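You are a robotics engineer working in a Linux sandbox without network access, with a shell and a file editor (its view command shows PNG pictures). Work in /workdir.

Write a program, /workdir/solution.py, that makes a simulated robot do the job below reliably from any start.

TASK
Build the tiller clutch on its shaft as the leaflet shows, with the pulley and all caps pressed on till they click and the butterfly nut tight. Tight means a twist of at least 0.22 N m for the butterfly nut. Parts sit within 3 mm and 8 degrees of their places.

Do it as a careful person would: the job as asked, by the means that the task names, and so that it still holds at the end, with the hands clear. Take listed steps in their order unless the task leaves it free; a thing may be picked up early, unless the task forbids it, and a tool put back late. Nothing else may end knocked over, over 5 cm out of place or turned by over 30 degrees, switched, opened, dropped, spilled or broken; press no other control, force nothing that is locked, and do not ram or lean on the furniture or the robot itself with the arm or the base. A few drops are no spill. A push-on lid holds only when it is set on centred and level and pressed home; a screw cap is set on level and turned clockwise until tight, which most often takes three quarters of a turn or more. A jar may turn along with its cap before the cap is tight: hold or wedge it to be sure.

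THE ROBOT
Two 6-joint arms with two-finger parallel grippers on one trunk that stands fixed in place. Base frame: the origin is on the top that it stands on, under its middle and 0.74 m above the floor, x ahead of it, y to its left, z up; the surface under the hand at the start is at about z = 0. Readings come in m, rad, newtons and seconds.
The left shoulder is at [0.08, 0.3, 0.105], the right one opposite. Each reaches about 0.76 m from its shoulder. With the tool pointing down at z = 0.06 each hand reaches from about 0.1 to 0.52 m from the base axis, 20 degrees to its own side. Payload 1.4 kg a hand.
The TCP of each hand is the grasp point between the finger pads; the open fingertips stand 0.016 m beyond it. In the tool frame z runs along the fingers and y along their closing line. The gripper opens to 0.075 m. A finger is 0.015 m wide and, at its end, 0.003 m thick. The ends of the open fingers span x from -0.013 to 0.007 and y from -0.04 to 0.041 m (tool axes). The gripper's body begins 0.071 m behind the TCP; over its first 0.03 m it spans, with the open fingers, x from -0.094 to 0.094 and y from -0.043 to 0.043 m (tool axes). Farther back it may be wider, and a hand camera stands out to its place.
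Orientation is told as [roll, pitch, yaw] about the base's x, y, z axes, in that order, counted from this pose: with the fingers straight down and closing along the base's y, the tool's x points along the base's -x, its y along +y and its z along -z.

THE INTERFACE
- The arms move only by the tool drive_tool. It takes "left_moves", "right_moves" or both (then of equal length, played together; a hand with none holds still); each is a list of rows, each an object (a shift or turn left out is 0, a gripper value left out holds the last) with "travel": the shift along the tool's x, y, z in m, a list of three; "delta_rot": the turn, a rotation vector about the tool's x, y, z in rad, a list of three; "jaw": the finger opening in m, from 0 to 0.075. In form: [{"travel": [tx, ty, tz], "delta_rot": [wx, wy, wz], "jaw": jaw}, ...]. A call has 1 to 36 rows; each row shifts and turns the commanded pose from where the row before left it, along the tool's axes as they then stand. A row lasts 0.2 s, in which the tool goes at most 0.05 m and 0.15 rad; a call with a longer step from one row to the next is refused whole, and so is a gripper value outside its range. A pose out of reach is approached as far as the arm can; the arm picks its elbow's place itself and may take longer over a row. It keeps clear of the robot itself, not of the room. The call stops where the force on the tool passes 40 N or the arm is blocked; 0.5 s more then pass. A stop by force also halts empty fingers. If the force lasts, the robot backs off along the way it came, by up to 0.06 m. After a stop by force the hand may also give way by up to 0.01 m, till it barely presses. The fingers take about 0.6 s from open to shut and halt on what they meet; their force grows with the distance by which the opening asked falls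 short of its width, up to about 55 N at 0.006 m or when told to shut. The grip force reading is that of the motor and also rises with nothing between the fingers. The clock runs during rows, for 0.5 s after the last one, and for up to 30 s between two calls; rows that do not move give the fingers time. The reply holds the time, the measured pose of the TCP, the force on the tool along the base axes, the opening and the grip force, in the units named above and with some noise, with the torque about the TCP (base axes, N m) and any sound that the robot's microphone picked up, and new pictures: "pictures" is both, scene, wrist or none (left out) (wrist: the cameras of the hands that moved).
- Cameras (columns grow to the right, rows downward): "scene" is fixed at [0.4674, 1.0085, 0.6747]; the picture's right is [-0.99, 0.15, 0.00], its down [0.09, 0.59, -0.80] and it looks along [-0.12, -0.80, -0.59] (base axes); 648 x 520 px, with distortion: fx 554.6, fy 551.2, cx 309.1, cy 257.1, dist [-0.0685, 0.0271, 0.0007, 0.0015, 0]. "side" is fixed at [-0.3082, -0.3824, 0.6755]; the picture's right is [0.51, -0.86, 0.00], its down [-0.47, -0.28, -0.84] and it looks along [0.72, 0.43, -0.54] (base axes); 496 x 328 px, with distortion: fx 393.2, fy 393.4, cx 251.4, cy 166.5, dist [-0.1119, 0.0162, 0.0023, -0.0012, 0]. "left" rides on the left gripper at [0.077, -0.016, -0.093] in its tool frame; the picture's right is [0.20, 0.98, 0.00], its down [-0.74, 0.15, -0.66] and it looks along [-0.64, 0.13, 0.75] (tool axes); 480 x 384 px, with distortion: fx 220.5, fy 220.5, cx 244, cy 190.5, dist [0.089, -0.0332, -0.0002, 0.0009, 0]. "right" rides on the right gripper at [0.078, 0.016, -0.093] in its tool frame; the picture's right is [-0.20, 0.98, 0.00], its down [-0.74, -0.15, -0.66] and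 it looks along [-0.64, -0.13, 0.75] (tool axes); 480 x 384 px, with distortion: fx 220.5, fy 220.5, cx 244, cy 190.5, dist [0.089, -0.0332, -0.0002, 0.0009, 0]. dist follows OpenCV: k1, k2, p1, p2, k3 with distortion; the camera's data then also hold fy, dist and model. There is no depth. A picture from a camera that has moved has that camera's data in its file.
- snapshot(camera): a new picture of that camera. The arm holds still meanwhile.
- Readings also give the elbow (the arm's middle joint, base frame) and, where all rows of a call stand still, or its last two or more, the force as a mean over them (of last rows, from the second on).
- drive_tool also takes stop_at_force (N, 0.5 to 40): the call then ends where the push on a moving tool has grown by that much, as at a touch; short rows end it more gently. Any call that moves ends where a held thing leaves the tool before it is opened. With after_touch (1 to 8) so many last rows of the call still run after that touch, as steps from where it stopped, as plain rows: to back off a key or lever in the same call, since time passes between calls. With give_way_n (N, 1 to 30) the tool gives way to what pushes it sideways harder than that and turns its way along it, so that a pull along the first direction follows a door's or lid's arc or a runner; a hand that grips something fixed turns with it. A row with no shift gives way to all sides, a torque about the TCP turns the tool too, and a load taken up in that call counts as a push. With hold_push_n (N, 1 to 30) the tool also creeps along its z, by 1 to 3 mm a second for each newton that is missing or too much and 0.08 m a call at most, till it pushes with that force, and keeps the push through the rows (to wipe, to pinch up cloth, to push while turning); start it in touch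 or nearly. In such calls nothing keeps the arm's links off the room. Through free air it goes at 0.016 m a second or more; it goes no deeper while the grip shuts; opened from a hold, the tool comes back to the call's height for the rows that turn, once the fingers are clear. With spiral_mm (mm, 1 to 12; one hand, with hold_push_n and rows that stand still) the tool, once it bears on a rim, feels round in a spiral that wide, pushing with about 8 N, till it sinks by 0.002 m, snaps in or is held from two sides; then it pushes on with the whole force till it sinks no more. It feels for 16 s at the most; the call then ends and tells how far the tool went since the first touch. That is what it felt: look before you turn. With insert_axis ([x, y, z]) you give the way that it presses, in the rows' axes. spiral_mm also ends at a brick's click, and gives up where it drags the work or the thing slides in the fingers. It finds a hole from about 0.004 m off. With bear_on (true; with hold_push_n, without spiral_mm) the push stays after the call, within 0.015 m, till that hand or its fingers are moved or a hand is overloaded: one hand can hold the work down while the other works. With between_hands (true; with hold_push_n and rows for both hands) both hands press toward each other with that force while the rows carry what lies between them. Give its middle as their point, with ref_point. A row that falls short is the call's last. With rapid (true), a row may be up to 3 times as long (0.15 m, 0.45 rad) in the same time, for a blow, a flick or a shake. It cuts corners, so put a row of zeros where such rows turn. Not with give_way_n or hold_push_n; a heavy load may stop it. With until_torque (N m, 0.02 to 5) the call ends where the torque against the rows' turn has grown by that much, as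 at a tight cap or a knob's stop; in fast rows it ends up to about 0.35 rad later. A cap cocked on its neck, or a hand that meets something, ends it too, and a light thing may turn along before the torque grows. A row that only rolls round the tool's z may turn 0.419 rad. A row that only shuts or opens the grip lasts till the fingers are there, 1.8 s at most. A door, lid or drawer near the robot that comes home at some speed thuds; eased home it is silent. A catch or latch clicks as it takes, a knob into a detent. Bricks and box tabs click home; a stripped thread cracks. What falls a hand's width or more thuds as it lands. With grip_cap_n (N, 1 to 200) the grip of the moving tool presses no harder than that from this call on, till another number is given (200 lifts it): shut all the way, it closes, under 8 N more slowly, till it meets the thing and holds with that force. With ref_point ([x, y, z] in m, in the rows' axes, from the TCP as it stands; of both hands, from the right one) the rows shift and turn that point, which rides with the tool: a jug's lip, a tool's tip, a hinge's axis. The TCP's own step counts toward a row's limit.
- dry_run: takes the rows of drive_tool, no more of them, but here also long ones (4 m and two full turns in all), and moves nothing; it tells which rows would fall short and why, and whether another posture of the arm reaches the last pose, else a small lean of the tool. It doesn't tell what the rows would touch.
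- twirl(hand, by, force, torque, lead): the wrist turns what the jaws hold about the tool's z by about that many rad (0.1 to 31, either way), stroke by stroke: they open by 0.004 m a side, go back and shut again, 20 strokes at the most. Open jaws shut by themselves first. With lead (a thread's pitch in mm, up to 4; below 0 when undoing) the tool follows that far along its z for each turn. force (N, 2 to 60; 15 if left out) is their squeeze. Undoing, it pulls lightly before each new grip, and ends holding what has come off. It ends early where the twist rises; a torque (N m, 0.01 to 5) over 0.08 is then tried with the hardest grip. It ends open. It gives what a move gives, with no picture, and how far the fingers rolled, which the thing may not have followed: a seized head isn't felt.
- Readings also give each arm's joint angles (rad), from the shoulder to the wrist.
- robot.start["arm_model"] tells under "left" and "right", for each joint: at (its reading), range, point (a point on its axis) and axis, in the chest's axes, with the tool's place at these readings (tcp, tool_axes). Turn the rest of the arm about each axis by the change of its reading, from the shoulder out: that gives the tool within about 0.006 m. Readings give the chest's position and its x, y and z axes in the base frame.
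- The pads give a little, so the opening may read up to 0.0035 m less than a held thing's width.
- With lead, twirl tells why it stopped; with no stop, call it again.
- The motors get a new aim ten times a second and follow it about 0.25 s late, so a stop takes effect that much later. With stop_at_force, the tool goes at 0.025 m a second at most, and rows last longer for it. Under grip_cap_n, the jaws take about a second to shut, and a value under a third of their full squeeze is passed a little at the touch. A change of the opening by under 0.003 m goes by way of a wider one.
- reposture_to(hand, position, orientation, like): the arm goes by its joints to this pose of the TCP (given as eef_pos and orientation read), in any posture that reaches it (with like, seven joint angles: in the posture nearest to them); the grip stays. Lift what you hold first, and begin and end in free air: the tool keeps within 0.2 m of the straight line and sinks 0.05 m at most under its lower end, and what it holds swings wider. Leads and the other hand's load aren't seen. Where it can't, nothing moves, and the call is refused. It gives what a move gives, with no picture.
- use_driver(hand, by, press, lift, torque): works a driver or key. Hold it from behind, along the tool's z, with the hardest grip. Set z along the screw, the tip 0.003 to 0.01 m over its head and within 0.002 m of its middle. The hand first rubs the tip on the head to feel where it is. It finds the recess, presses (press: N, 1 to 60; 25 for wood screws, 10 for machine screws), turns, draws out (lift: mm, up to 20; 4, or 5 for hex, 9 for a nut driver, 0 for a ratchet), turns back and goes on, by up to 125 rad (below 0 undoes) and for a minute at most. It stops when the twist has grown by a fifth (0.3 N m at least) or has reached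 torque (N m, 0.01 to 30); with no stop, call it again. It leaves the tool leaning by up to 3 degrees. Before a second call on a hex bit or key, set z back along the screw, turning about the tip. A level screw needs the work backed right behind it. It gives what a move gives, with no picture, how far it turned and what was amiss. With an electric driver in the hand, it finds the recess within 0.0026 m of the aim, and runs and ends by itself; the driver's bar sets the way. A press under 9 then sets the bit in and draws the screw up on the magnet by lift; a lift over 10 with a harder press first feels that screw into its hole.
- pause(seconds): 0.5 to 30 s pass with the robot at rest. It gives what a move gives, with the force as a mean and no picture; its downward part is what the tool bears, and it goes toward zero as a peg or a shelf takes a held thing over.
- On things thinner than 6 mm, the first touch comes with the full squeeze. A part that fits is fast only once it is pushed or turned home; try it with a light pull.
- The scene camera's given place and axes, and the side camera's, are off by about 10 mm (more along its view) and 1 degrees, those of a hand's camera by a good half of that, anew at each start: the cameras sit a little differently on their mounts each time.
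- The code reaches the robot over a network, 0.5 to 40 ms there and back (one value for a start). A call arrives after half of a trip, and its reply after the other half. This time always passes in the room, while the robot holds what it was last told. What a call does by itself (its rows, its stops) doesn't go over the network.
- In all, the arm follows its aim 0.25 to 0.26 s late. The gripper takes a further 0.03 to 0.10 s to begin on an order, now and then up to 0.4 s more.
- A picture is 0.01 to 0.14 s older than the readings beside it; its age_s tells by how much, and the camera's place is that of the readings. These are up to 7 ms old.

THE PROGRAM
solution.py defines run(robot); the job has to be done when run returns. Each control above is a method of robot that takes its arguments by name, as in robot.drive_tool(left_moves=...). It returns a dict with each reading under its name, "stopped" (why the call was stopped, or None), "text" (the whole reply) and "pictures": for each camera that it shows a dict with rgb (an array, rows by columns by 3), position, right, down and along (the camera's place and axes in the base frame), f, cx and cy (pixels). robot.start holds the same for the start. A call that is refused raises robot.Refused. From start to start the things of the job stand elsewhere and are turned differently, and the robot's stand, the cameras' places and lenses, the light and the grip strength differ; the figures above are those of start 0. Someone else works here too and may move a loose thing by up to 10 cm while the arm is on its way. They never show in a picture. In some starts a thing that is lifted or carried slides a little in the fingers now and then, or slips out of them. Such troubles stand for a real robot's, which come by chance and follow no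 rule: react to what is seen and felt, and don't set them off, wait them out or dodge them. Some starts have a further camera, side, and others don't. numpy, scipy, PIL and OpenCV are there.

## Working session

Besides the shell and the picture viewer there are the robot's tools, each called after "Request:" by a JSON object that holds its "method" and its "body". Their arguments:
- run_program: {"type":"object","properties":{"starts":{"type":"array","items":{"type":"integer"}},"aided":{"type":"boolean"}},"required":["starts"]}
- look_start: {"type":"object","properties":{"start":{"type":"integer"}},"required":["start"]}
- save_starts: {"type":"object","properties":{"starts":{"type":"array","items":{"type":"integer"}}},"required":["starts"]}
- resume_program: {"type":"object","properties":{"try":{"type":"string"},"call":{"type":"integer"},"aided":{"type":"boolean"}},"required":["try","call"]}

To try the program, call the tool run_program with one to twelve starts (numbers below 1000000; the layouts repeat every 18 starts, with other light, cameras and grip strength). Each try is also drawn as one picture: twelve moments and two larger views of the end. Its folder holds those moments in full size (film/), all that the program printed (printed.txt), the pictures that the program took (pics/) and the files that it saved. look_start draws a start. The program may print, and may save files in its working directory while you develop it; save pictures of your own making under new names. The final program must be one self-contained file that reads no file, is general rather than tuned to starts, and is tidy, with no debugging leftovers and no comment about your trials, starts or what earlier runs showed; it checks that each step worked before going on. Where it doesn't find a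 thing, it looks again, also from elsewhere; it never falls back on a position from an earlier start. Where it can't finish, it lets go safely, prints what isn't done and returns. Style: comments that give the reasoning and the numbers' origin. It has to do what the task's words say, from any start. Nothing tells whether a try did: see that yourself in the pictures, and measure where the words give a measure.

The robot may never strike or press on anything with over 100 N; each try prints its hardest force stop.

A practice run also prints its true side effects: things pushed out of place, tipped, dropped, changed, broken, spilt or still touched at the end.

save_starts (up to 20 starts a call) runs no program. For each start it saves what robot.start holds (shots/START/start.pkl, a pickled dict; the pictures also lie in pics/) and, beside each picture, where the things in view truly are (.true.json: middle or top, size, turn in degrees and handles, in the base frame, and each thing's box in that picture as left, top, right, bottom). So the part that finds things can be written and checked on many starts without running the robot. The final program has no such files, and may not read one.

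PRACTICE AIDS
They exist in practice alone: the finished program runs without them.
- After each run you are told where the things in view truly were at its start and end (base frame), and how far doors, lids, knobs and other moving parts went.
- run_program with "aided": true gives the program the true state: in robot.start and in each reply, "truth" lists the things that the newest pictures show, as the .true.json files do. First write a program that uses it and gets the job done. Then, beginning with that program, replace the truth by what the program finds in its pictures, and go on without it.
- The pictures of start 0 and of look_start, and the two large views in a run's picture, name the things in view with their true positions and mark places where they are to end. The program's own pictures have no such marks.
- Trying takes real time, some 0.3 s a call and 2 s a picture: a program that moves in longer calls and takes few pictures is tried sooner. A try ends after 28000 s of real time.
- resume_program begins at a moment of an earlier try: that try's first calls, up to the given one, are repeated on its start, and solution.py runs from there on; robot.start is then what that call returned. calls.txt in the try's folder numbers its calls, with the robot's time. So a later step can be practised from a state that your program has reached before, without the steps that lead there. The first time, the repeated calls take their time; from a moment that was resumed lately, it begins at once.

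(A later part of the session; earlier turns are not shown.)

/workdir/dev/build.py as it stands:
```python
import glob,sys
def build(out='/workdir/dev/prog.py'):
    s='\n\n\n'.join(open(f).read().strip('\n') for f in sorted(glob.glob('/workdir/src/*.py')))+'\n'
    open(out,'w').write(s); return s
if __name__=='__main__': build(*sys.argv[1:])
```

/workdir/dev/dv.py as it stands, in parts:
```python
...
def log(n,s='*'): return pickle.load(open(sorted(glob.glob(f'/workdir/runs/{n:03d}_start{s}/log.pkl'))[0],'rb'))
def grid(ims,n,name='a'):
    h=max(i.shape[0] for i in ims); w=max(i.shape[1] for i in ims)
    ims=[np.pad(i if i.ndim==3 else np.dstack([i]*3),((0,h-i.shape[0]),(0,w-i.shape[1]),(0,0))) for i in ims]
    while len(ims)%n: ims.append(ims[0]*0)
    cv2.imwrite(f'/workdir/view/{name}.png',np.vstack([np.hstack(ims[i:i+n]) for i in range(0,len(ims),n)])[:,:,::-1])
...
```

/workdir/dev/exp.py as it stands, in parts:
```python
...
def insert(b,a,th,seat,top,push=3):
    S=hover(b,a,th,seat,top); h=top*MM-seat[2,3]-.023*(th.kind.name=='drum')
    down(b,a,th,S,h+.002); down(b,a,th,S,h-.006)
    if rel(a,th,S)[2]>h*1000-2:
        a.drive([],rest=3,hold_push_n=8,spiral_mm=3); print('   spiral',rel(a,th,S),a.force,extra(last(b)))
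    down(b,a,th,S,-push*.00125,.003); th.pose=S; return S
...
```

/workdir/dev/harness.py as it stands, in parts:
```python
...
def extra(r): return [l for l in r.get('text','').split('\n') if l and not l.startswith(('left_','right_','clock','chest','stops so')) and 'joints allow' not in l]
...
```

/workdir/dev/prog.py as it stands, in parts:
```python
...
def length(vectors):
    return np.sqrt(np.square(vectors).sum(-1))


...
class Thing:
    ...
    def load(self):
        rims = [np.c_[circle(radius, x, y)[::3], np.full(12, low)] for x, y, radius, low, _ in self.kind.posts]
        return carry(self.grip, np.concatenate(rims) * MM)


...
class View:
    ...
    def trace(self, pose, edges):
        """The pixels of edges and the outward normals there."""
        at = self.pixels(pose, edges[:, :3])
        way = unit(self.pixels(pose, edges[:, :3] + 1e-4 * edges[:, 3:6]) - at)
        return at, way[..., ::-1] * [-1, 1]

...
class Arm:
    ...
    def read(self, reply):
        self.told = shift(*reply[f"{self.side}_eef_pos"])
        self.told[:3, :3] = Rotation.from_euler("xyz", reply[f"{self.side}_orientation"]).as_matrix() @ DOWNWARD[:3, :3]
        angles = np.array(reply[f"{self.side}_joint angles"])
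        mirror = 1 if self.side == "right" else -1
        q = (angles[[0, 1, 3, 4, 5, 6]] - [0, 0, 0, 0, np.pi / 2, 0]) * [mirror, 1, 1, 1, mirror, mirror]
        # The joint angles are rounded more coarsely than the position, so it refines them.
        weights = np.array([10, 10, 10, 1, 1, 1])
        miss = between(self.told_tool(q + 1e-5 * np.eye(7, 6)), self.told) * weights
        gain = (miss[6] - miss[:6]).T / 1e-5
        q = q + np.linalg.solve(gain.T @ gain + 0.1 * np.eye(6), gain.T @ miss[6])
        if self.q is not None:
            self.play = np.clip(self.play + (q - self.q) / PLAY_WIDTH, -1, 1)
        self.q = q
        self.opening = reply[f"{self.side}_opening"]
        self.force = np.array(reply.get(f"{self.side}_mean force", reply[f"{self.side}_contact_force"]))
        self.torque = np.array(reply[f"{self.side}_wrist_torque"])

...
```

Request:
{"method": "run_program", "body": {"starts": [54,56,57,58,59,60,61,63,66,67,69,71], "aided": true}}

```text
start 54: the program ran to its end; ended at 988 s after 521 calls; force stops 2, the hardest at 40 N; side effects: none; picture: runs/033_start54/film.png
truly, at the start (base frame, m): clutch shoe middle [0.228, 0.119, 0.007], turned 10.0 degrees; clutch shoe middle [0.301, 0.343, 0.007], turned 174.0 degrees; clutch shoe middle [0.548, 0.53, 0.007], turned 116.0 degrees; thrust washer middle [0.64, 0.325, 0.023], turned -156.0 degrees; bearing sleeve middle [0.486, 0.332, 0.014], turned -54.0 degrees; clutch drum middle [0.288, 0.031, 0.025], turned 44.0 degrees; top washer middle [0.589, 0.302, 0.023], turned -156.0 degrees; pin cap middle [0.476, 0.106, 0.005], turned -154.0 degrees; pin cap middle [0.397, -0.01, 0.005], turned 56.0 degrees; pin cap middle [0.516, 0.22, 0.005], turned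 112.0 degrees; belt pulley middle [0.359, -0.108, 0.009], turned -26.0 degrees; butterfly nut middle [0.261, 0.202, 0.011], turned -66.0 degrees; thread cap middle [0.17, -0.077, 0.007], turned 132.0 degrees; washer peg board middle [0.614, 0.313, 0.014], turned -156.0 degrees; clutch leaflet middle [0.667, 0.038, 0.133], turned -125.0 degrees
truly, at the end (base frame, m): clutch shoe middle [0.403, 0.146, 0.052], turned -70.0 degrees; clutch shoe middle [0.363, 0.178, 0.052], turned 170.0 degrees; clutch shoe middle [0.411, 0.196, 0.052], turned 50.0 degrees; thrust washer middle [0.392, 0.174, 0.067], turned 171.0 degrees; bearing sleeve middle [0.392, 0.173, 0.083], turned -76.0 degrees; clutch drum middle [0.392, 0.174, 0.071], turned 56.0 degrees; top washer middle [0.392, 0.174, 0.098], turned -160.0 degrees; belt pulley middle [0.392, 0.174, 0.081], turned -6.0 degrees; butterfly nut middle [0.392, 0.173, 0.11], turned -126.0 degrees; thread cap middle [0.392, 0.173, 0.122], turned -151.0 degrees
20 the right arm didn't get through (out of reach)
21 the right arm didn't get through (out of reach)
50 the shoe doesn't show where it was
211 the thrust washer isn't in the fingers as it should be
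222 the right arm didn't get through (out of reach)
243 the right arm didn't get through (out of reach)
244 the right arm didn't get through (stopped in row 8 (right hand): the force on the tool passed its limit at 40 N (the readings are from after the stop); the commanded pose is now the measured one)
249 the right arm didn't get through (stopped in row 17 (right hand): the force on the tool passed its limit at 40 N (the readings are from after the stop); the commanded pose is now the measured one)
DONE clicks 5

start 56: the program ran to its end; ended at 729 s after 400 calls; force stops 0; side effects: none; picture: runs/033_start56/film.png
truly, at the start (base frame, m): clutch shoe middle [0.231, -0.186, 0.007], turned -136.0 degrees; clutch shoe middle [0.095, -0.044, 0.007], turned 162.0 degrees; clutch shoe middle [0.269, -0.006, 0.007], turned 125.0 degrees; thrust washer middle [0.328, 0.064, 0.023], turned -52.0 degrees; bearing sleeve middle [0.416, -0.021, 0.014], turned 75.0 degrees; clutch drum middle [0.59, -0.27, 0.025], turned 120.0 degrees; top washer middle [0.363, 0.02, 0.023], turned -52.0 degrees; pin cap middle [0.356, -0.284, 0.005], turned 175.0 degrees; pin cap middle [0.515, -0.201, 0.005], turned -161.0 degrees; pin cap middle [0.228, -0.06, 0.005], turned -6.0 degrees; belt pulley middle [0.469, -0.361, 0.009], turned 134.0 degrees; butterfly nut middle [0.334, -0.061, 0.011], turned 19.0 degrees; thread cap middle [0.658, -0.391, 0.007], turned 101.0 degrees; washer peg board middle [0.345, 0.042, 0.014], turned -52.0 degrees; clutch leaflet middle [0.586, 0.035, 0.133], turned -49.0 degrees
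truly, at the end (base frame, m): clutch shoe middle [0.388, -0.202, 0.052], turned -100.0 degrees; clutch shoe middle [0.42, -0.163, 0.052], turned 20.0 degrees; clutch shoe middle [0.37, -0.155, 0.052], turned 140.0 degrees; thrust washer middle [0.393, -0.174, 0.067], turned -131.0 degrees; bearing sleeve middle [0.392, -0.173, 0.083], turned 68.0 degrees; clutch drum middle [0.392, -0.173, 0.071], turned 132.0 degrees; top washer middle [0.392, -0.173, 0.098], turned -53.0 degrees; pin cap middle [0.384, -0.141, 0.063], turned -147.0 degrees; pin cap middle [0.369, -0.197, 0.063], turned -145.0 degrees; belt pulley middle [0.392, -0.173, 0.081], turned 159.0 degrees; butterfly nut middle [0.392, -0.173, 0.11], turned -21.0 degrees; thread cap middle [0.392, -0.173, 0.122], turned 120.0 degrees
142 the pin cap is no longer there
145 the pin cap lies differently than it seemed
168 the thrust washer lies differently than it seemed
DONE clicks 5

start 57: the program ran to its end; ended at 936 s after 492 calls; force stops 0; side effects: none; picture: runs/033_start57/film.png
truly, at the start (base frame, m): clutch shoe middle [0.101, -0.014, 0.007], turned -163.0 degrees; clutch shoe middle [0.405, 0.096, 0.007], turned -41.0 degrees; clutch shoe middle [0.517, -0.245, 0.007], turned 20.0 degrees; thrust washer middle [0.463, 0.01, 0.023], turned -87.0 degrees; bearing sleeve middle [0.167, -0.031, 0.014], turned -104.0 degrees; clutch drum middle [0.325, -0.364, 0.025], turned 142.0 degrees; top washer middle [0.466, -0.046, 0.023], turned -87.0 degrees; pin cap middle [0.209, 0.03, 0.005], turned -73.0 degrees; pin cap middle [0.442, -0.112, 0.005], turned 177.0 degrees; pin cap middle [0.343, -0.037, 0.005], turned 31.0 degrees; belt pulley middle [0.337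, -0.59, 0.009], turned 49.0 degrees; butterfly nut middle [0.169, -0.354, 0.011], turned 168.0 degrees; thread cap middle [0.302, -0.483, 0.007], turned 125.0 degrees; washer peg board middle [0.464, -0.018, 0.014], turned -87.0 degrees; clutch leaflet middle [0.676, -0.132, 0.133], turned -88.0 degrees
truly, at the end (base frame, m): clutch shoe middle [0.352, -0.171, 0.052], turned 96.0 degrees; clutch shoe middle [0.331, -0.217, 0.052], turned -144.0 degrees; clutch shoe middle [0.382, -0.212, 0.052], turned -25.0 degrees; thrust washer middle [0.355, -0.2, 0.067], turned -123.0 degrees; bearing sleeve middle [0.355, -0.2, 0.083], turned -150.0 degrees; clutch drum middle [0.355, -0.201, 0.071], turned 168.0 degrees; top washer middle [0.355, -0.2, 0.098], turned -98.0 degrees; pin cap middle [0.371, -0.171, 0.063], turned -114.0 degrees; pin cap middle [0.371, -0.229, 0.063], turned -32.0 degrees; belt pulley middle [0.355, -0.201, 0.081], turned 106.0 degrees; butterfly nut middle [0.355, -0.2, 0.11], turned 73.0 degrees; thread cap middle [0.355, -0.2, 0.122], turned -153.0 degrees
DONE clicks 5

start 58: the program ran to its end; ended at 208 s after 107 calls; force stops 0; side effects: none; picture: runs/033_start58/film.png
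truly, at the start (base frame, m): clutch shoe middle [0.284, 0.216, 0.007], turned 61.0 degrees; clutch shoe middle [0.144, 0.291, 0.007], turned 177.0 degrees; clutch shoe middle [0.341, 0.36, 0.007], turned 178.0 degrees; thrust washer middle [0.399, 0.248, 0.023], turned -94.0 degrees; bearing sleeve middle [0.223, 0.157, 0.014], turned -23.0 degrees; clutch drum middle [0.327, -0.175, 0.025], turned -142.0 degrees; top washer middle [0.395, 0.193, 0.023], turned -94.0 degrees; pin cap middle [0.385, 0.353, 0.005], turned 172.0 degrees; pin cap middle [0.468, 0.221, 0.005], turned -34.0 degrees; pin cap middle [0.381, -0.058, 0.005], turned -39.0 degrees; belt pulley middle [0.389, -0.35, 0.009], turned -102.0 degrees; butterfly nut middle [0.188, -0.102, 0.011], turned -80.0 degrees; thread cap middle [0.216, -0.324, 0.007], turned -164.0 degrees; washer peg board middle [0.397, 0.22, 0.014], turned -94.0 degrees; clutch leaflet middle [0.609, 0.08, 0.133], turned -92.0 degrees
truly, at the end (base frame, m): clutch shoe middle [0.332, 0.038, 0.052], turned -25.0 degrees; clutch shoe middle [0.144, 0.291, 0.007], turned 177.0 degrees; clutch shoe middle [0.281, 0.033, 0.052], turned -145.0 degrees; thrust washer middle [0.399, 0.248, 0.023], turned -94.0 degrees; bearing sleeve middle [0.223, 0.157, 0.014], turned -23.0 degrees; clutch drum middle [0.327, -0.175, 0.025], turned -142.0 degrees; top washer middle [0.395, 0.193, 0.023], turned -94.0 degrees; pin cap middle [0.385, 0.353, 0.005], turned 172.0 degrees; pin cap middle [0.468, 0.221, 0.005], turned -34.0 degrees; pin cap middle [0.381, -0.058, 0.005], turned -39.0 degrees; belt pulley middle [0.389, -0.35, 0.009], turned -102.0 degrees; butterfly nut middle [0.188, -0.102, 0.011], turned -80.0 degrees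; thread cap middle [0.216, -0.324, 0.007], turned -164.0 degrees; washer peg board middle [0.397, 0.22, 0.014], turned -94.0 degrees
92 the left arm didn't get through (out of reach)
94 the left arm didn't get through (out of reach)
96 the left arm didn't get through (out of reach)
98 the left arm didn't get through (out of reach)
100 the left arm didn't get through (out of reach)
102 the left arm didn't get through (out of reach)
104 the left arm didn't get through (out of reach)
106 the left arm didn't get through (out of reach)
107 GAVE UP the shoe didn't go on in eight attempts

start 59: the program ran to its end; ended at 801 s after 420 calls; force stops 0; side effects: none; picture: runs/033_start59/film.png
truly, at the start (base frame, m): clutch shoe middle [0.217, -0.166, 0.007], turned 25.0 degrees; clutch shoe middle [0.334, 0.085, 0.007], turned 13.0 degrees; clutch shoe middle [0.311, -0.067, 0.007], turned -156.0 degrees; thrust washer middle [0.46, -0.072, 0.023], turned -78.0 degrees; bearing sleeve middle [0.39, -0.36, 0.014], turned 20.0 degrees; clutch drum middle [0.222, -0.355, 0.025], turned 92.0 degrees; top washer middle [0.472, -0.127, 0.023], turned -78.0 degrees; pin cap middle [0.402, -0.067, 0.005], turned -4.0 degrees; pin cap middle [0.265, 0.224, 0.005], turned 33.0 degrees; pin cap middle [0.148, -0.016, 0.005], turned -89.0 degrees; belt pulley middle [0.477, -0.26, 0.009], turned 85.0 degrees; butterfly nut middle [0.538, -0.422, 0.011], turned 8.0 degrees; thread cap middle [0.191, -0.486, 0.007], turned -91.0 degrees; washer peg board middle [0.466, -0.1, 0.014], turned -78.0 degrees; clutch leaflet middle [0.631, -0.106, 0.133], turned -88.0 degrees
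truly, at the end (base frame, m): clutch shoe middle [0.382, -0.212, 0.052], turned -25.0 degrees; clutch shoe middle [0.352, -0.171, 0.052], turned 95.0 degrees; clutch shoe middle [0.331, -0.217, 0.052], turned -145.0 degrees; thrust washer middle [0.355, -0.2, 0.067], turned -53.0 degrees; bearing sleeve middle [0.355, -0.2, 0.083], turned 41.0 degrees; clutch drum middle [0.355, -0.2, 0.071], turned 157.0 degrees; top washer middle [0.356, -0.2, 0.098], turned -80.0 degrees; pin cap middle [0.371, -0.171, 0.063], turned 17.0 degrees; pin cap middle [0.322, -0.2, 0.063], turned -34.0 degrees; belt pulley middle [0.355, -0.2, 0.081], turned 91.0 degrees; butterfly nut middle [0.355, -0.2, 0.11], turned -84.0 degrees; thread cap middle [0.355, -0.2, 0.122], turned 31.0 degrees
105 the pin cap doesn't show where it was
DONE clicks 5

start 60: the program ran to its end; ended at 931 s after 494 calls; force stops 0; side effects: none; picture: runs/033_start60/film.png
truly, at the start (base frame, m): clutch shoe middle [0.4, -0.097, 0.007], turned 90.0 degrees; clutch shoe middle [0.436, 0.342, 0.007], turned 26.0 degrees; clutch shoe middle [0.225, 0.24, 0.007], turned -42.0 degrees; thrust washer middle [0.442, 0.255, 0.023], turned -93.0 degrees; bearing sleeve middle [0.085, -0.096, 0.014], turned 52.0 degrees; clutch drum middle [0.14, 0.098, 0.025], turned 76.0 degrees; top washer middle [0.439, 0.199, 0.023], turned -93.0 degrees; pin cap middle [0.374, 0.132, 0.005], turned -10.0 degrees; pin cap middle [0.335, 0.172, 0.005], turned 174.0 degrees; pin cap middle [0.195, 0.393, 0.005], turned 120.0 degrees; belt pulley middle [0.242, -0.101, 0.009], turned 86.0 degrees; butterfly nut middle [0.325, -0.152, 0.011], turned -45.0 degrees; thread cap middle [0.347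, -0.303, 0.007], turned -48.0 degrees; washer peg board middle [0.44, 0.227, 0.014], turned -93.0 degrees; clutch leaflet middle [0.596, 0.104, 0.133], turned -88.0 degrees
truly, at the end (base frame, m): clutch shoe middle [0.302, 0.079, 0.052], turned 95.0 degrees; clutch shoe middle [0.332, 0.038, 0.052], turned -23.0 degrees; clutch shoe middle [0.281, 0.033, 0.052], turned -146.0 degrees; thrust washer middle [0.305, 0.05, 0.067], turned -82.0 degrees; bearing sleeve middle [0.305, 0.05, 0.083], turned 87.0 degrees; clutch drum middle [0.304, 0.05, 0.071], turned 87.0 degrees; top washer middle [0.305, 0.05, 0.098], turned -98.0 degrees; pin cap middle [0.321, 0.021, 0.063], turned -173.0 degrees; pin cap middle [0.321, 0.079, 0.063], turned 73.0 degrees; belt pulley middle [0.304, 0.05, 0.081], turned 105.0 degrees; butterfly nut middle [0.305, 0.05, 0.11], turned -50.0 degrees; thread cap middle [0.305, 0.05, 0.122], turned 55.0 degrees; washer peg board middle [0.439, 0.226, 0.014], turned -93.0 degrees
108 the shoe isn't in the fingers as it should be
142 the pin cap lies differently than it seemed
367 the butterfly nut doesn't go on
DONE clicks 5

start 61: the program ran to its end; ended at 791 s after 431 calls; force stops 0; side effects: none; picture: runs/033_start61/film.png
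truly, at the start (base frame, m): clutch shoe middle [0.185, 0.115, 0.007], turned -62.0 degrees; clutch shoe middle [0.458, -0.057, 0.007], turned -168.0 degrees; clutch shoe middle [0.219, -0.187, 0.007], turned 150.0 degrees; thrust washer middle [0.256, 0.064, 0.023], turned -32.0 degrees; bearing sleeve middle [0.597, -0.162, 0.014], turned -72.0 degrees; clutch drum middle [0.533, -0.254, 0.025], turned -44.0 degrees; top washer middle [0.303, 0.034, 0.023], turned -32.0 degrees; pin cap middle [0.26, -0.225, 0.005], turned -99.0 degrees; pin cap middle [0.175, -0.147, 0.005], turned -164.0 degrees; pin cap middle [0.413, 0.029, 0.005], turned -105.0 degrees; belt pulley middle [0.696, -0.284, 0.009], turned 58.0 degrees; butterfly nut middle [0.32, -0.329, 0.011], turned 63.0 degrees; thread cap middle [0.535, -0.394, 0.007], turned 176.0 degrees; washer peg board middle [0.279, 0.049, 0.014], turned -32.0 degrees; clutch leaflet middle [0.62, 0.026, 0.133], turned -47.0 degrees
truly, at the end (base frame, m): clutch shoe middle [0.42, -0.163, 0.052], turned 20.0 degrees; clutch shoe middle [0.369, -0.155, 0.052], turned 140.0 degrees; clutch shoe middle [0.388, -0.202, 0.052], turned -100.0 degrees; thrust washer middle [0.393, -0.173, 0.067], turned -110.0 degrees; bearing sleeve middle [0.393, -0.173, 0.083], turned -85.0 degrees; clutch drum middle [0.392, -0.173, 0.071], turned -39.0 degrees; top washer middle [0.392, -0.173, 0.098], turned -28.0 degrees; belt pulley middle [0.392, -0.173, 0.081], turned 73.0 degrees; butterfly nut middle [0.392, -0.173, 0.11], turned 13.0 degrees; thread cap middle [0.392, -0.173, 0.122], turned -154.0 degrees
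111 drive_tool was refused: row 11 steps farther than a row can; nothing moved
DONE clicks 5

start 63: the program ran to its end; ended at 789 s after 425 calls; force stops 0; side effects: none; picture: runs/033_start63/film.png
truly, at the start (base frame, m): clutch shoe middle [0.445, 0.168, 0.007], turned 20.0 degrees; clutch shoe middle [0.125, -0.173, 0.007], turned -156.0 degrees; clutch shoe middle [0.189, 0.11, 0.007], turned -78.0 degrees; thrust washer middle [0.251, 0.033, 0.023], turned -43.0 degrees; bearing sleeve middle [0.266, -0.14, 0.014], turned -63.0 degrees; clutch drum middle [0.571, -0.268, 0.025], turned 173.0 degrees; top washer middle [0.292, -0.006, 0.023], turned -43.0 degrees; pin cap middle [0.497, -0.111, 0.005], turned 105.0 degrees; pin cap middle [0.4, -0.036, 0.005], turned 112.0 degrees; pin cap middle [0.227, -0.243, 0.005], turned 80.0 degrees; belt pulley middle [0.433, -0.406, 0.009], turned 80.0 degrees; butterfly nut middle [0.361, -0.07, 0.011], turned 57.0 degrees; thread cap middle [0.545, -0.112, 0.007], turned -48.0 degrees; washer peg board middle [0.271, 0.014, 0.014], turned -43.0 degrees; clutch leaflet middle [0.667, -0.03, 0.133], turned -46.0 degrees
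truly, at the end (base frame, m): clutch shoe middle [0.42, -0.163, 0.052], turned 21.0 degrees; clutch shoe middle [0.37, -0.155, 0.052], turned 140.0 degrees; clutch shoe middle [0.388, -0.203, 0.052], turned -100.0 degrees; thrust washer middle [0.393, -0.174, 0.067], turned -122.0 degrees; bearing sleeve middle [0.392, -0.173, 0.083], turned -79.0 degrees; clutch drum middle [0.392, -0.173, 0.071], turned -151.0 degrees; top washer middle [0.393, -0.173, 0.098], turned -71.0 degrees; pin cap middle [0.424, -0.182, 0.063], turned 69.0 degrees; belt pulley middle [0.392, -0.173, 0.081], turned 123.0 degrees; butterfly nut middle [0.392, -0.173, 0.11], turned -87.0 degrees; thread cap middle [0.392, -0.173, 0.122], turned 30.0 degrees
145 the pin cap lies differently than it seemed
232 the drum lies differently than it seemed
DONE clicks 5

start 66: the program ran to its end; ended at 781 s after 408 calls; force stops 0; side effects: none; picture: runs/033_start66/film.png
truly, at the start (base frame, m): clutch shoe middle [0.428, -0.103, 0.007], turned 24.0 degrees; clutch shoe middle [0.274, -0.03, 0.007], turned -119.0 degrees; clutch shoe middle [0.078, 0.09, 0.007], turned 76.0 degrees; thrust washer middle [0.234, 0.184, 0.023], turned 12.0 degrees; bearing sleeve middle [0.475, 0.139, 0.014], turned -176.0 degrees; clutch drum middle [0.567, 0.158, 0.025], turned 107.0 degrees; top washer middle [0.289, 0.196, 0.023], turned 12.0 degrees; pin cap middle [0.462, 0.198, 0.005], turned -16.0 degrees; pin cap middle [0.341, -0.057, 0.005], turned 52.0 degrees; pin cap middle [0.016, -0.078, 0.005], turned -130.0 degrees; belt pulley middle [0.683, 0.231, 0.009], turned -111.0 degrees; butterfly nut middle [0.497, -0.067, 0.011], turned 121.0 degrees; thread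 cap middle [0.741, 0.003, 0.007], turned -30.0 degrees; clutch leaflet middle [0.378, 0.375, 0.133], turned -2.0 degrees; washer peg board middle [0.262, 0.19, 0.014], turned 12.0 degrees
truly, at the end (base frame, m): clutch shoe middle [0.412, 0.082, 0.052], turned 65.0 degrees; clutch shoe middle [0.417, 0.031, 0.052], turned -55.0 degrees; clutch shoe middle [0.371, 0.052, 0.052], turned -176.0 degrees; thrust washer middle [0.4, 0.055, 0.067], turned -14.0 degrees; bearing sleeve middle [0.4, 0.055, 0.083], turned -112.0 degrees; clutch drum middle [0.4, 0.055, 0.071], turned 87.0 degrees; top washer middle [0.4, 0.055, 0.098], turned 7.0 degrees; pin cap middle [0.371, 0.072, 0.063], turned 121.0 degrees; belt pulley middle [0.4, 0.055, 0.081], turned -143.0 degrees; butterfly nut middle [0.4, 0.055, 0.11], turned 42.0 degrees; thread cap middle [0.741, 0.003, 0.007], turned -30.0 degrees; washer peg board middle [0.261, 0.19, 0.014], turned 12.0 degrees; clutch leaflet middle [0.378, 0.375, 0.133], turned -2.0 degrees
121 the pin cap is no longer there
124 the pin cap is no longer there
408 GAVE UP the thread cap is out of reach

start 67: the program ran to its end; ended at 458 s after 198 calls; force stops 0; side effects: none; picture: runs/033_start67/film.png
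truly, at the start (base frame, m): clutch shoe middle [0.21, 0.163, 0.007], turned 176.0 degrees; clutch shoe middle [0.26, 0.31, 0.007], turned -154.0 degrees; clutch shoe middle [0.255, 0.509, 0.007], turned -75.0 degrees; thrust washer middle [0.466, 0.291, 0.023], turned -64.0 degrees; bearing sleeve middle [0.552, -0.075, 0.014], turned 18.0 degrees; clutch drum middle [0.148, 0.047, 0.025], turned 122.0 degrees; top washer middle [0.49, 0.241, 0.023], turned -64.0 degrees; pin cap middle [0.549, 0.461, 0.005], turned 150.0 degrees; pin cap middle [0.439, 0.044, 0.005], turned 47.0 degrees; pin cap middle [0.372, 0.552, 0.005], turned 108.0 degrees; belt pulley middle [0.293, -0.013, 0.009], turned 66.0 degrees; butterfly nut middle [0.478, 0.094, 0.011], turned 99.0 degrees; thread cap middle [0.294, -0.151, 0.007], turned -9.0 degrees
truly, at the end (base frame, m): clutch shoe middle [0.352, 0.229, 0.052], turned 94.0 degrees; clutch shoe middle [0.182, 0.075, 0.033], turned -101.0 degrees; clutch shoe middle [0.331, 0.183, 0.052], turned -145.0 degrees; thrust washer middle [0.466, 0.291, 0.023], turned -64.0 degrees; bearing sleeve middle [0.552, -0.075, 0.014], turned 18.0 degrees; clutch drum middle [0.148, 0.047, 0.025], turned 122.0 degrees; top washer middle [0.49, 0.241, 0.023], turned -64.0 degrees; pin cap middle [0.439, 0.044, 0.005], turned 47.0 degrees; belt pulley middle [0.293, -0.013, 0.009], turned 66.0 degrees; butterfly nut middle [0.478, 0.094, 0.011], turned 99.0 degrees; thread cap middle [0.294, -0.151, 0.007], turned -9.0 degrees; washer peg board middle [0.478, 0.266, 0.014], turned -64.0 degrees; clutch leaflet middle [0.655, 0.181, 0.133], turned -90.0 degrees
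130 the left arm didn't get through (it fell short)
139 the shoe doesn't show where it was
198 GAVE UP no shoe is to be seen

start 69: the program ran to its end; ended at 1463 s after 863 calls; force stops 0; side effects: none; picture: runs/033_start69/film.png
truly, at the start (base frame, m): clutch shoe middle [0.377, -0.121, 0.007], turned 27.0 degrees; clutch shoe middle [0.217, -0.094, 0.007], turned -74.0 degrees; clutch shoe middle [0.221, 0.025, 0.007], turned -114.0 degrees; thrust washer middle [0.292, 0.144, 0.023], turned 4.0 degrees; bearing sleeve middle [0.291, 0.05, 0.014], turned -96.0 degrees; clutch drum middle [0.613, 0.109, 0.025], turned -36.0 degrees; top washer middle [0.348, 0.148, 0.023], turned 4.0 degrees; pin cap middle [0.442, 0.122, 0.005], turned -109.0 degrees; pin cap middle [0.133, -0.027, 0.005], turned 155.0 degrees; pin cap middle [0.512, 0.162, 0.005], turned -69.0 degrees; belt pulley middle [0.697, -0.191, 0.009], turned 75.0 degrees; butterfly nut middle [0.451, -0.16, 0.011], turned 4.0 degrees; thread cap middle [0.78, -0.044, 0.007], turned -103.0 degrees; washer peg board middle [0.32, 0.146, 0.014], turned 4.0 degrees; clutch leaflet middle [0.544, 0.318, 0.133], turned 1.0 degrees
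truly, at the end (base frame, m): clutch shoe middle [0.462, 0.032, 0.052], turned 65.0 degrees; clutch shoe middle [0.468, -0.019, 0.052], turned -55.0 degrees; clutch shoe middle [0.421, 0.002, 0.052], turned -175.0 degrees; thrust washer middle [0.45, 0.005, 0.067], turned -22.0 degrees; bearing sleeve middle [0.45, 0.005, 0.083], turned -44.0 degrees; clutch drum middle [0.451, 0.005, 0.071], turned -32.0 degrees; top washer middle [0.45, 0.005, 0.098], turned -22.0 degrees; belt pulley middle [0.451, 0.005, 0.081], turned 99.0 degrees; butterfly nut middle [0.45, 0.005, 0.11], turned 111.0 degrees; thread cap middle [0.78, -0.044, 0.007], turned -103.0 degrees; washer peg board middle [0.317, 0.144, 0.014], turned 6.0 degrees; clutch leaflet middle [0.544, 0.318, 0.133], turned 1.0 degrees
298 the bearing sleeve doesn't go on
373 the bearing sleeve doesn't go on
383 the bearing sleeve lies differently than it seemed
461 the bearing sleeve doesn't go on
553 the left arm didn't get through (it fell short)
570 the left arm didn't get through (stopped in row 9 (left hand): the held thing left the tool; the commanded pose is now the measured one)
740 the butterfly nut doesn't go on
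863 GAVE UP the thread cap is out of reach

start 71: the program ran to its end; ended at 291 s after 158 calls; force stops 0; side effects: none; picture: runs/033_start71/film.png
truly, at the start (base frame, m): clutch shoe middle [0.436, 0.183, 0.007], turned 2.0 degrees; clutch shoe middle [0.455, -0.056, 0.007], turned 90.0 degrees; clutch shoe middle [0.408, -0.143, 0.007], turned -149.0 degrees; thrust washer middle [0.252, 0.147, 0.023], turned 36.0 degrees; bearing sleeve middle [0.238, 0.026, 0.014], turned 91.0 degrees; clutch drum middle [0.539, 0.111, 0.025], turned 25.0 degrees; top washer middle [0.298, 0.181, 0.023], turned 36.0 degrees; pin cap middle [0.175, -0.014, 0.005], turned -52.0 degrees; pin cap middle [0.17, 0.296, 0.005], turned 83.0 degrees; pin cap middle [0.206, -0.174, 0.005], turned 132.0 degrees; belt pulley middle [0.679, 0.112, 0.009], turned 79.0 degrees; butterfly nut middle [0.582, -0.127, 0.011], turned 168.0 degrees; thread cap middle [0.645, -0.147, 0.007], turned 162.0 degrees; washer peg board middle [0.275, 0.164, 0.014], turned 36.0 degrees; clutch leaflet middle [0.423, 0.368, 0.133], turned 0.0 degrees
truly, at the end (base frame, m): clutch shoe middle [0.417, 0.031, 0.052], turned -54.0 degrees; clutch shoe middle [0.412, 0.082, 0.052], turned 65.0 degrees; clutch shoe middle [0.371, 0.052, 0.052], turned -175.0 degrees; thrust washer middle [0.252, 0.147, 0.023], turned 36.0 degrees; bearing sleeve middle [0.238, 0.026, 0.014], turned 91.0 degrees; clutch drum middle [0.539, 0.111, 0.025], turned 25.0 degrees; top washer middle [0.298, 0.181, 0.023], turned 36.0 degrees; pin cap middle [0.4, 0.022, 0.063], turned -50.0 degrees; pin cap middle [0.17, 0.296, 0.005], turned 83.0 degrees; pin cap middle [0.429, 0.072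, 0.063], turned -137.0 degrees; belt pulley middle [0.679, 0.112, 0.009], turned 79.0 degrees; butterfly nut middle [0.582, -0.127, 0.011], turned 168.0 degrees; thread cap middle [0.645, -0.147, 0.007], turned 162.0 degrees; washer peg board middle [0.275, 0.164, 0.014], turned 36.0 degrees; clutch leaflet middle [0.423, 0.368, 0.133], turned 0.0 degrees
143 the left arm didn't get through (stopped in row 22 (left hand): the arm was blocked (arm near the robot's body); the commanded pose is now the measured one)
145 the left arm didn't get through (out of reach)
147 the left arm didn't get through (out of reach)
149 the left arm didn't get through (out of reach)
151 the left arm didn't get through (out of reach)
153 the left arm didn't get through (out of reach)
155 the left arm didn't get through (out of reach)
157 the left arm didn't get through (out of reach)
158 GAVE UP the pin cap didn't go on in eight attempts
```

```bash
cd /workdir && cat > dev/tr.sh <<'EOF'
#!/bin/bash
# tr.sh run_start lo hi [exclude-regex]
sed 's/  */ /g; s/\[ /[/g; s/^ //; s/ \]/]/g' /workdir/runs/$1/trace.txt | awk -v lo=$2 -v hi=$3 '($1!="==" && $1>=lo && $1<=hi) || ($1=="==" && $3>=lo && $3<=hi)' | grep -v -E "${4:-seated| base }" | cut -c1-120
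EOF
chmod +x dev/tr.sh; cat > dev/lg.py <<'EOF'
from harness import *
# lg.py run start lo hi name
L=log(int(sys.argv[1]),sys.argv[2])
for r in L:
    if int(sys.argv[3])<=r.get('n',0)<=int(sys.argv[4]):
        if r['name']=='drive_tool' and 'refused' not in r:
            s='left' if 'left_moves' in r['args'] else 'right'; p=np.array(r[s+'_eef_pos']); T=[t for t in r.get('truth',[]) if len(sys.argv)>5 and sys.argv[5] in t['name']]; t=min(T,key=lambda t:length(t['centre']-p),default=None)
            print(r['n'],s[0],len(r['args'][s+'_moves']),np.round(p*1000).astype(int),np.round(r[s+'_contact_force']).astype(int),r[s+'_opening'],t and (t['centre'],t['yaw'],t['tilt']),*[x[:170].replace('the commanded pose is now the measured one','') for x in extra(r)])
        else: print(r['n'],r['name'],r.get('refused',''))
EOF
dev/tr.sh 033_start60 95 116; python3 dev/lg.py 33 60 103 111 shoe; echo; dev/tr.sh 033_start67 118 142; python3 dev/lg.py 33 67 126 138 shoe; echo; dev/tr.sh 033_start69 540 580;  python3 dev/lg.py 33 69 550 574 drum
```

```text
97 fed [0. -0. -0.4] [1.7 1.8 3.5] T[302 79 52] y95 t1
101 verify [-0. 0.1 0.2 0. 0.2 -0.1] 0.42 T[302 79 52] y95 t0
== ck 101 shoe 228
101 plan shoe left 3.3 0.3 [0.2 0.26] 
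104 confirm [-0.8 -0.7 -0. 0. -0. 0.3] 0.99 T[225 240 7] y-42 t0
107 closed [-0.7 -0.3 0.6] 0.0632 T[224 240 7] y-42 t0
108 ! the shoe isn't in the fingers as it should be
110 ! search [0.22 0.22] ['shoe']
112 ! search [0.39 -0.08] ['shoe']
115 ! search [0.43 0.33] ['shoe']
103 l 17 [224 232  63] [1 0 1] 0.0733 ([0.225, 0.24, 0.007], -42.0, 0)
104 snapshot 
105 l 6 [222 234  39] [0 0 0] 0.0733 ([0.225, 0.24, 0.007], -42.0, 0)
106 l 5 [223 234  18] [ 0 -1  0] 0.0733 ([0.225, 0.24, 0.007], -42.0, 0)
107 l 3 [222 234  17] [ 0 -1  2] 0.0632 ([0.224, 0.24, 0.007], -42.0, 0)
108 l 5 [223 236  62] [0 0 0] 0.0 ([0.209, 0.256, 0.007], -55.0, 0)
109 l 3 [223 236  62] [0 0 0] 0.0 ([0.209, 0.256, 0.007], -55.0, 0) stopped in row 1 (left hand): the held thing left the tool; 
110 l 1 [222 237  64] [1 0 0] 0.0 ([0.209, 0.256, 0.007], -55.0, 0)
111 l 5 [228 166 102] [0 0 1] 0.0745 ([0.302, 0.079, 0.052], 95.0, 0)

121 verify [0.9 -0.8 -0. -0.2 -0.2 -0.1] 0.59 T[331 183 52] y-145 t0
== ck 121 shoe 282
121 plan shoe left 7.0 0.1 [0.28 0.33] 
123 confirm [-0.3 0.4 -0. -0. 0. 0.] 0.98 T[260 310 7] y-154 t0
126 closed [0.5 0.6 0.1] 0.022 T[260 310 7] y-156 t0
128 grip [0.4 1.6 -0.2 -0.2 0. -1.6] 0.68 T[260 309 50] y-156 t0
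130 ! the left arm didn't get through (it fell short)
137 plan shoe left 2.7 0.1 [0.18 0.1] 
139 confirm [20.8 -2.7 0. -0. -0. 0.1] 0.21 T[182 75 33] y-101 t0
139 ! the shoe doesn't show where it was
140 ! search [0.26 0.31] ['shoe']
142 ! search [0.26 0.51] ['shoe']
126 l 3 [262 300  18] [0 0 3] 0.022 ([0.26, 0.31, 0.007], -156.0, 0)
127 l 5 [262 298  62] [ 1  0 -2] 0.022 ([0.26, 0.309, 0.05], -156.0, 0)
128 snapshot 
129 l 14 [142  64  70] [1 3 0] 0.022 ([0.142, 0.079, 0.055], -121.0, 1)
130 l 4 [140  66  65] [ 2  6 28] 0.022 ([0.142, 0.079, 0.054], -121.0, 2)
131 l 9 [142  65  70] [1 2 5] 0.022 ([0.142, 0.079, 0.054], -121.0, 2)
132 l 6 [185  65  66] [ 0 -1  0] 0.022 ([0.18, 0.075, 0.051], -101.0, 1)
133 l 4 [187  65  47] [ 1  0 14] 0.022 ([0.183, 0.075, 0.033], -101.0, 0)
134 l 6 [185  64  44] [ 0  4 27] 0.022 ([0.183, 0.075, 0.033], -101.0, 1)
135 l 7 [186  64  47] [0 1 6] 0.022 ([0.183, 0.075, 0.033], -101.0, 2)
136 l 3 [186  62  46] [1 1 4] 0.0291 ([0.182, 0.075, 0.033], -101.0, 0)
137 l 5 [188  62  84] [ 1  0 -1] 0.0291 ([0.182, 0.075, 0.033], -101.0, 0)
138 l 20 [175  74  65] [0 0 1] 0.075 ([0.182, 0.075, 0.033], -101.0, 0)

542 fed [1.2 -0.8 2.9] [0.3 0.8 0.8] T[450 5 88] y-44 t3
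546 verify [0.9 -0.4 -0.9 0.1 0.4 -0.] 0.56 T[450 5 83] y-45 t0
== ck 546 drum 851
546 plan drum left 3.8 0.6 [0.61 0.11] 
548 confirm [0.2 -0.8 -0. 0. 0. 1.3] 0.83 T[613 109 25] y-36 t0
552 closed [3.3 0.5 2.] 0.029 T[613 109 25] y-36 t0
553 ! the left arm didn't get through (it fell short)
561 plan drum left 3.4 0.5 [0.22 0.] 
563 confirm [0. -0. 0. -0. 0. 0.2] 0.85 T[227 -5 25] y-75 t0
567 closed [-2.3 -0.1 -0.6] 0.0293 T[227 -5 25] y-75 t0
569 grip [-0.9 0.3 0.8 0. 0.8 -0.2] 0.56 T[223 6 57] y-75 t3
570 ! the left arm didn't get through (stopped in row 9 (left hand): the held thing left the tool; the commanded pose is
571 ! search [0.6 0.11] ['drum']
573 ! search [0.46 -0.16] ['drum']
576 ! search [0.32 0.03] ['drum']
579 ! search [0.64 -0.16] ['drum']
550 l 4 [609 108  74] [ 5 -1  1] 0.0461 ([0.613, 0.109, 0.025], -36.0, 0)
551 l 6 [607 107  49] [-3  0  0] 0.0461 ([0.613, 0.109, 0.025], -36.0, 0)
552 l 3 [607 108  50] [0 1 0] 0.029 ([0.613, 0.109, 0.025], -36.0, 0)
553 l 6 [598 112  80] [-3  1 -5] 0.029 ([0.602, 0.113, 0.055], -36.0, 3)
554 l 5 [589 116  66] [-1  1 -4] 0.029 ([0.591, 0.116, 0.041], -36.0, 6)
555 l 5 [579 119  80] [-4  0 -6] 0.029 ([0.581, 0.12, 0.055], -36.0, 9)
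556 l 17 [214   4  85] [ 1 -2 -3] 0.0288 ([0.221, 0.008, 0.054], -75.0, 1)
557 l 5 [217  -2  58] [1 0 1] 0.0288 ([0.224, 0.001, 0.026], -75.0, 1)
558 l 5 [220  -8  56] [-1  2  5] 0.0288 ([0.227, -0.005, 0.025], -75.0, 0)
559 l 4 [220  -8  56] [ 0  1 -3] 0.0288 ([0.227, -0.005, 0.025], -75.0, 0)
560 l 3 [220 -10  57] [ 0  0 -2] 0.0378 ([0.227, -0.005, 0.025], -75.0, 0)
561 l 5 [225 -17 114] [1 0 0] 0.0378 ([0.227, -0.005, 0.025], -75.0, 0)
562 l 6 [227 -11 104] [-2  3 -1] 0.0749 ([0.227, -0.005, 0.025], -75.0, 0)
563 snapshot 
564 l 6 [224 -14  77] [0 0 1] 0.0457 ([0.227, -0.005, 0.025], -75.0, 0)
565 l 3 [223 -11  73] [0 0 1] 0.0457 ([0.227, -0.005, 0.025], -75.0, 0)
566 l 5 [223 -13  55] [-1  0  1] 0.0457 ([0.227, -0.005, 0.025], -75.0, 0)
567 l 3 [224 -13  55] [0 1 2] 0.0293 ([0.227, -0.005, 0.025], -75.0, 0)
568 l 5 [221  -3  87] [ 1 -1 -4] 0.0293 ([0.223, 0.006, 0.057], -75.0, 3)
569 snapshot 
570 l 11 [383  24 210] [1 0 1] 0.0 ([0.279, 0.011, 0.025], -66.0, 0) stopped in row 9 (left hand): the held thing left the tool; 
571 l 3 [383  26 215] [0 1 0] 0.0 ([0.279, 0.011, 0.025], -66.0, 0)
572 l 14 [557  78 114] [-2  0  0] 0.0749 ([0.279, 0.011, 0.025], -66.0, 0)
573 snapshot 
574 l 23 [247 305 308] [ 0 -2  0] 0.0749 ([0.279, 0.011, 0.025], -66.0, 0)
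```

```bash
cd /workdir && dev/tr.sh 033_start67 0 82 | head -24 | cut -c1-70; echo;  dev/tr.sh 033_start54 204 262; python3 dev/lg.py 33 54 19 21;  python3 dev/lg.py 33 54 209 212 thrust; python3 dev/lg.py 33 54 222 222; python3 dev/lg.py 33 54 243 249;  python3 dev/lg.py 33 58 90 94;  dev/tr.sh 033_start71 141 144; python3 dev/lg.py 33 71 142 147
```

```text
0 ! leaflet 0.6358321093130803 {'scene': np.float64(0.6558807892902213
== ck 36 bearings 108
36 ! search [0.18 0.06] ['shoe', 'bearing sleeve', 'drum', 'thread cap
39 ! search [0.26 0.5] ['shoe', 'bearing sleeve', 'drum']
41 ! search [0.56 -0.07] ['bearing sleeve', 'drum']
44 ! search [0.53 0.45] ['drum']
47 ! search [0.5 0.11] ['drum']
49 ! search [0.18 0.06] ['drum']
51 ! search [0.53 0.27] ['drum']
53 ! search [0.73 -0.06] ['drum']
56 ! search [0.55 0.38] ['drum']
59 ! search [0.27 0.29] ['drum']
61 ! search [0.37 0.54] ['drum']
63 ! search [0.23 0.17] ['drum']
65 ! search [0.45 0.05] ['drum']
67 ! search [0.25 0.4] ['drum']
69 ! search [0.31 -0.14] ['drum']
72 ! search [0.46 0.22] ['drum']
75 ! search [0.31 0.02] ['drum']
77 ! search [0.55 0.08] ['drum']
79 ! search [0.1 0.05] ['drum']
81 ! search [0.06 -0.12] ['drum']

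204 confirm [-1.9 1. -0. 0. 0. 0.] 0.98 T[640 325 23] y-156 t0
210 closed [-7.4 -0.1 -5.5] 0.0 T[640 325 23] y-156 t0
211 ! the thrust washer isn't in the fingers as it should be
212 ! search [0.47 0.1] ['thrust washer']
214 ! search [0.51 0.22] ['thrust washer']
216 ! search [0.4 -0.01] ['thrust washer']
220 ! search [0.23 0.14] ['thrust washer']
222 ! the right arm didn't get through (out of reach)
222 ! search [0.29 0.26] ['thrust washer']
225 ! search [0.7 0.26] ['thrust washer']
227 ! search [0.5 0.33] ['thrust washer']
229 ! search [0.35 0.04] ['thrust washer']
231 ! search [0.25 0.41] ['thrust washer']
233 ! search [0.62 0.15] ['thrust washer']
235 ! search [0.28 0.19] ['thrust washer']
237 ! search [0.38 0.28] ['thrust washer']
239 ! search [0.52 0.01] ['thrust washer']
241 ! search [0.04 -0.06] ['thrust washer']
243 ! the right arm didn't get through (out of reach)
243 ! search [0.36 -0.07] ['thrust washer']
244 ! the right arm didn't get through (stopped in row 8 (right hand): the force on the tool passed its limit at 40 N (t
244 ! search [0.04 0.13] ['thrust washer']
247 ! search [0.18 -0.07] ['thrust washer']
249 ! the right arm didn't get through (stopped in row 17 (right hand): the force on the tool passed its limit at 40 N (
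249 ! search [0.57 0.28] ['thrust washer']
252 plan thrust washer left 4.3 0.6 [0.64 0.33] 
254 confirm [-0.1 0.5 -0. 0. 0. 0.1] 1.05 T[640 325 23] y-156 t0
260 closed [0.9 0.3 2.2] 0.0325 T[640 325 23] y-156 t1
262 grip [0.7 -0.7 -0.9 0.3 -0.8 0.] 0.8 T[639 325 75] y-156 t2
19 l 19 [212 402 306] [1 0 1] 0.075 None
20 r 35 [ 219 -326  508] [ 0  1 -1] 0.075 None right hand out of reach, approached as far as the arm can: row 11 (row 11: joint 4 at its end (1 is at the shoulder); short by 0.027 m and 0.105 rad)
21 r 24 [ 220 -275  546] [-1  0  0] 0.075 None right hand out of reach, approached as far as the arm can: row 7 (row 7: the arm can't take that pose from this posture; short by 0.021 m and 0.07 rad)
209 l 5 [637 326  47] [ 0 -1  1] 0.05 ([0.64, 0.325, 0.023], -156.0, 0)
210 l 3 [638 326  48] [-1  0  1] 0.0 ([0.64, 0.325, 0.023], -156.0, 0)
211 l 5 [634 325  84] [-2  0  0] 0.0 ([0.64, 0.325, 0.023], -156.0, 0)
212 l 4 [635 326  88] [2 0 1] 0.0 ([0.64, 0.325, 0.023], -156.0, 0)
222 r 21 [ 232 -292  517] [0 0 1] 0.075 None right hand out of reach, approached as far as the arm can: row 3 (row 3: the arm can't take that pose from this posture; short by 0.016 m and 0.105 rad)
243 r 25 [ 161 -236  353] [ 0  0 -1] 0.075 None right hand out of reach, approached as far as the arm can: row 11 (row 11: joint 4 at its end (1 is at the shoulder); short by 0.008 m and 0.052 rad)
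244 r 19 [ 278 -121  380] [1 1 2] 0.075 None stopped in row 8 (right hand): the force on the tool passed its limit at 40 N (the readings are from after the stop); 
245 r 19 [ 204 -423  308] [0 1 0] 0.075 None
246 l 18 [ 84 124  98] [-1  1  0] 0.075 None
247 snapshot 
248 l 18 [211 406 306] [0 0 0] 0.075 None
249 r 23 [ 223 -153  272] [0 0 0] 0.075 None stopped in row 17 (right hand): the force on the tool passed its limit at 40 N (the readings are from after the stop); 
90 l 4 [288  43  95] [ 0  0 -1] 0.0733 None
91 snapshot 
92 l 14 [170 306  76] [ 1  1 -1] 0.0733 None left hand out of reach, approached as far as the arm can: row 13 (row 13: the arm would meet the robot's body; short by 0.017 m and 0.07 rad)
93 l 3 [169 306  77] [1 0 0] 0.0733 None
94 l 4 [167 306  76] [1 0 0] 0.0733 None left hand out of reach, approached as far as the arm can: row 1 (row 1: the arm would meet the robot's body; short by 0.007 m and 0.017 rad)
142 verify [-0.1 0.3 10.5 -0.1 -0. 0.1] 0.57 T[429 72 63] y-137 t0
== ck 142 pin cap 269
142 plan pin cap left 3.2 0.2 [0.16 0.3] 
143 ! the left arm didn't get through (stopped in row 22 (left hand): the arm was blocked (arm near the robot's body); t
144 plan pin cap left 3.4 0.2 [0.16 0.3] 
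142 snapshot 
143 l 23 [188 262 113] [ 0 -1  0] 0.075 None stopped in row 22 (left hand): the arm was blocked (arm near the robot's body); 
144 l 3 [188 261 114] [1 0 1] 0.075 None
145 l 5 [172 272  83] [0 0 2] 0.075 None left hand out of reach, approached as far as the arm can: row 3 (row 3: the arm would meet the robot's body; short by 0.013 m and 0.035 rad)
146 l 3 [172 273  82] [ 0 -1  0] 0.075 None
147 l 4 [172 273  82] [0 0 0] 0.075 None left hand out of reach, approached as far as the arm can: row 1 (row 1: the arm would meet the robot's body; short by 0.009 m and 0.035 rad)
```

```bash
cd /workdir && dev/tr.sh 033_start69 235 275; dev/tr.sh 033_start69 690 712; dev/tr.sh 033_start60 310 334; python3 - <<'EOF'
import sys; sys.path.insert(0,'/workdir/dev')
from dv import *
ims=[]
for s,R in ((54,[(50,50),(205,209)]),(59,[(105,105)]),(69,[(236,258),(683,700)]),(60,[(310,326)])):
    ims+=[n[6] for n in pickle.load(open(f'runs/033_start{s}/notes.pkl','rb')) if any(a<=n[0]<=b for a,b in R)]
grid(ims,9)
EOF
```

```text
241 fed [1.2 -0.9 11.2] [0.6 0.7 0.8] T[450 5 95] y-96 t4
243 fed [1.5 -0.5 12.] [1.2 -1.1 -0.5] T[450 5 95] y-96 t4
246 fed [1.4 -0.8 12.2] [2.1 -1.8 2.6] T[450 5 96] y-96 t4
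249 fed [1.9 -0.1 13.2] [1.7 -1.8 1.8] T[450 5 97] y-96 t4
251 fed [1.6 -0.2 22.] [2.9 -1.8 1.1] T[449 5 105] y-96 t4
253 fed [0.9 -1.2 30.6] [3. -1.6 0.4] T[449 5 114] y-96 t4
257 fed [0.9 -1.3 26.2] [2.3 -1.6 -0.1] T[449 5 109] y-96 t4
262 fed [1.4 -0.1 14.2] [0.8 -0.4 0.3] T[449 5 98] y-96 t4
266 fed [1.8 -0.2 11.2] [1.3 -0.7 1.4] T[450 5 95] y-96 t4
268 fed [2.1 0.3 14.3] [2.9 -2. 1.4] T[450 5 97] y-96 t4
270 fed [2. 0.4 22.1] [1.3 -1.4 -0.3] T[449 5 105] y-96 t4
273 fed [1.9 0.5 24.6] [0. -1.4 2.9] T[450 5 109] y-96 t5
275 fed [1.4 0.6 33.5] [3.6 -2.1 0.] T[449 6 117] y-96 t5
691 fed [-0.6 -1.1 25.4] [0.2 0.2 4.2] T[452 7 135] y17 t6
694 fed [3.1 2.6 25.3] [0.9 0.9 4.6] T[456 10 135] y17 t7
697 fed [-0.3 1.8 25.4] [1.7 1.2 2.8] T[453 9 135] y17 t6
700 fed [-2.9 -1.4 25.1] [0.3 1.4 5.] T[450 7 135] y17 t6
703 fed [0.6 1.1 25.5] [0.8 2. 3.9] T[453 9 135] y17 t7
706 fed [-0.8 -1.3 25.4] [0. 0.8 3.4] T[451 7 135] y17 t6
709 fed [3. 0.2 25.2] [0.9 0.4 4.9] T[456 8 135] y17 t7
712 fed [0.9 -0.1 25.3] [-0.4 -0.1 4.6] T[453 8 135] y17 t6
310 fed [1.4 -1. 1.8] [0.9 0.1 4.1] T[304 50 101] y-97 t7
314 verify [-0.1 0.3 4.3 -0.6 -0. 0.1] 0.36 T[305 50 99] y-97 t0
== ck 314 butterfly nut 540
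314 plan butterfly nut left 2.9 0.3 [0.33 -0.14] 
316 confirm [-2.8 0.7 -0. 0. -0. -0.2] 0.93 T[325 -152 11] y-45 t0
321 closed [3. -0.4 2.1] 0.0166 T[324 -153 11] y-45 t0
323 grip [3.7 -1. 0.4 -2.1 -6.3 -0.6] 0.63 T[325 -154 62] y-45 t1
326 grip [2. -0.4 0.8 -0.4 -0.6 0.2] 0.57 T[307 48 145] y-29 t6
328 fed [2.6 -2.9 26.3] [0.1 0.5 5.6] T[311 43 136] y-30 t9
330 fed [-0.7 0.3 26.7] [0. -1.3 3.] T[307 46 136] y-30 t8
332 fed [0. -0.1 26.8] [1.1 -0.7 3.4] T[308 45 136] y-30 t8
334 fed [-0.3 0.7 26.8] [0.6 -1. 2.1] T[308 46 136] y-30 t8
```

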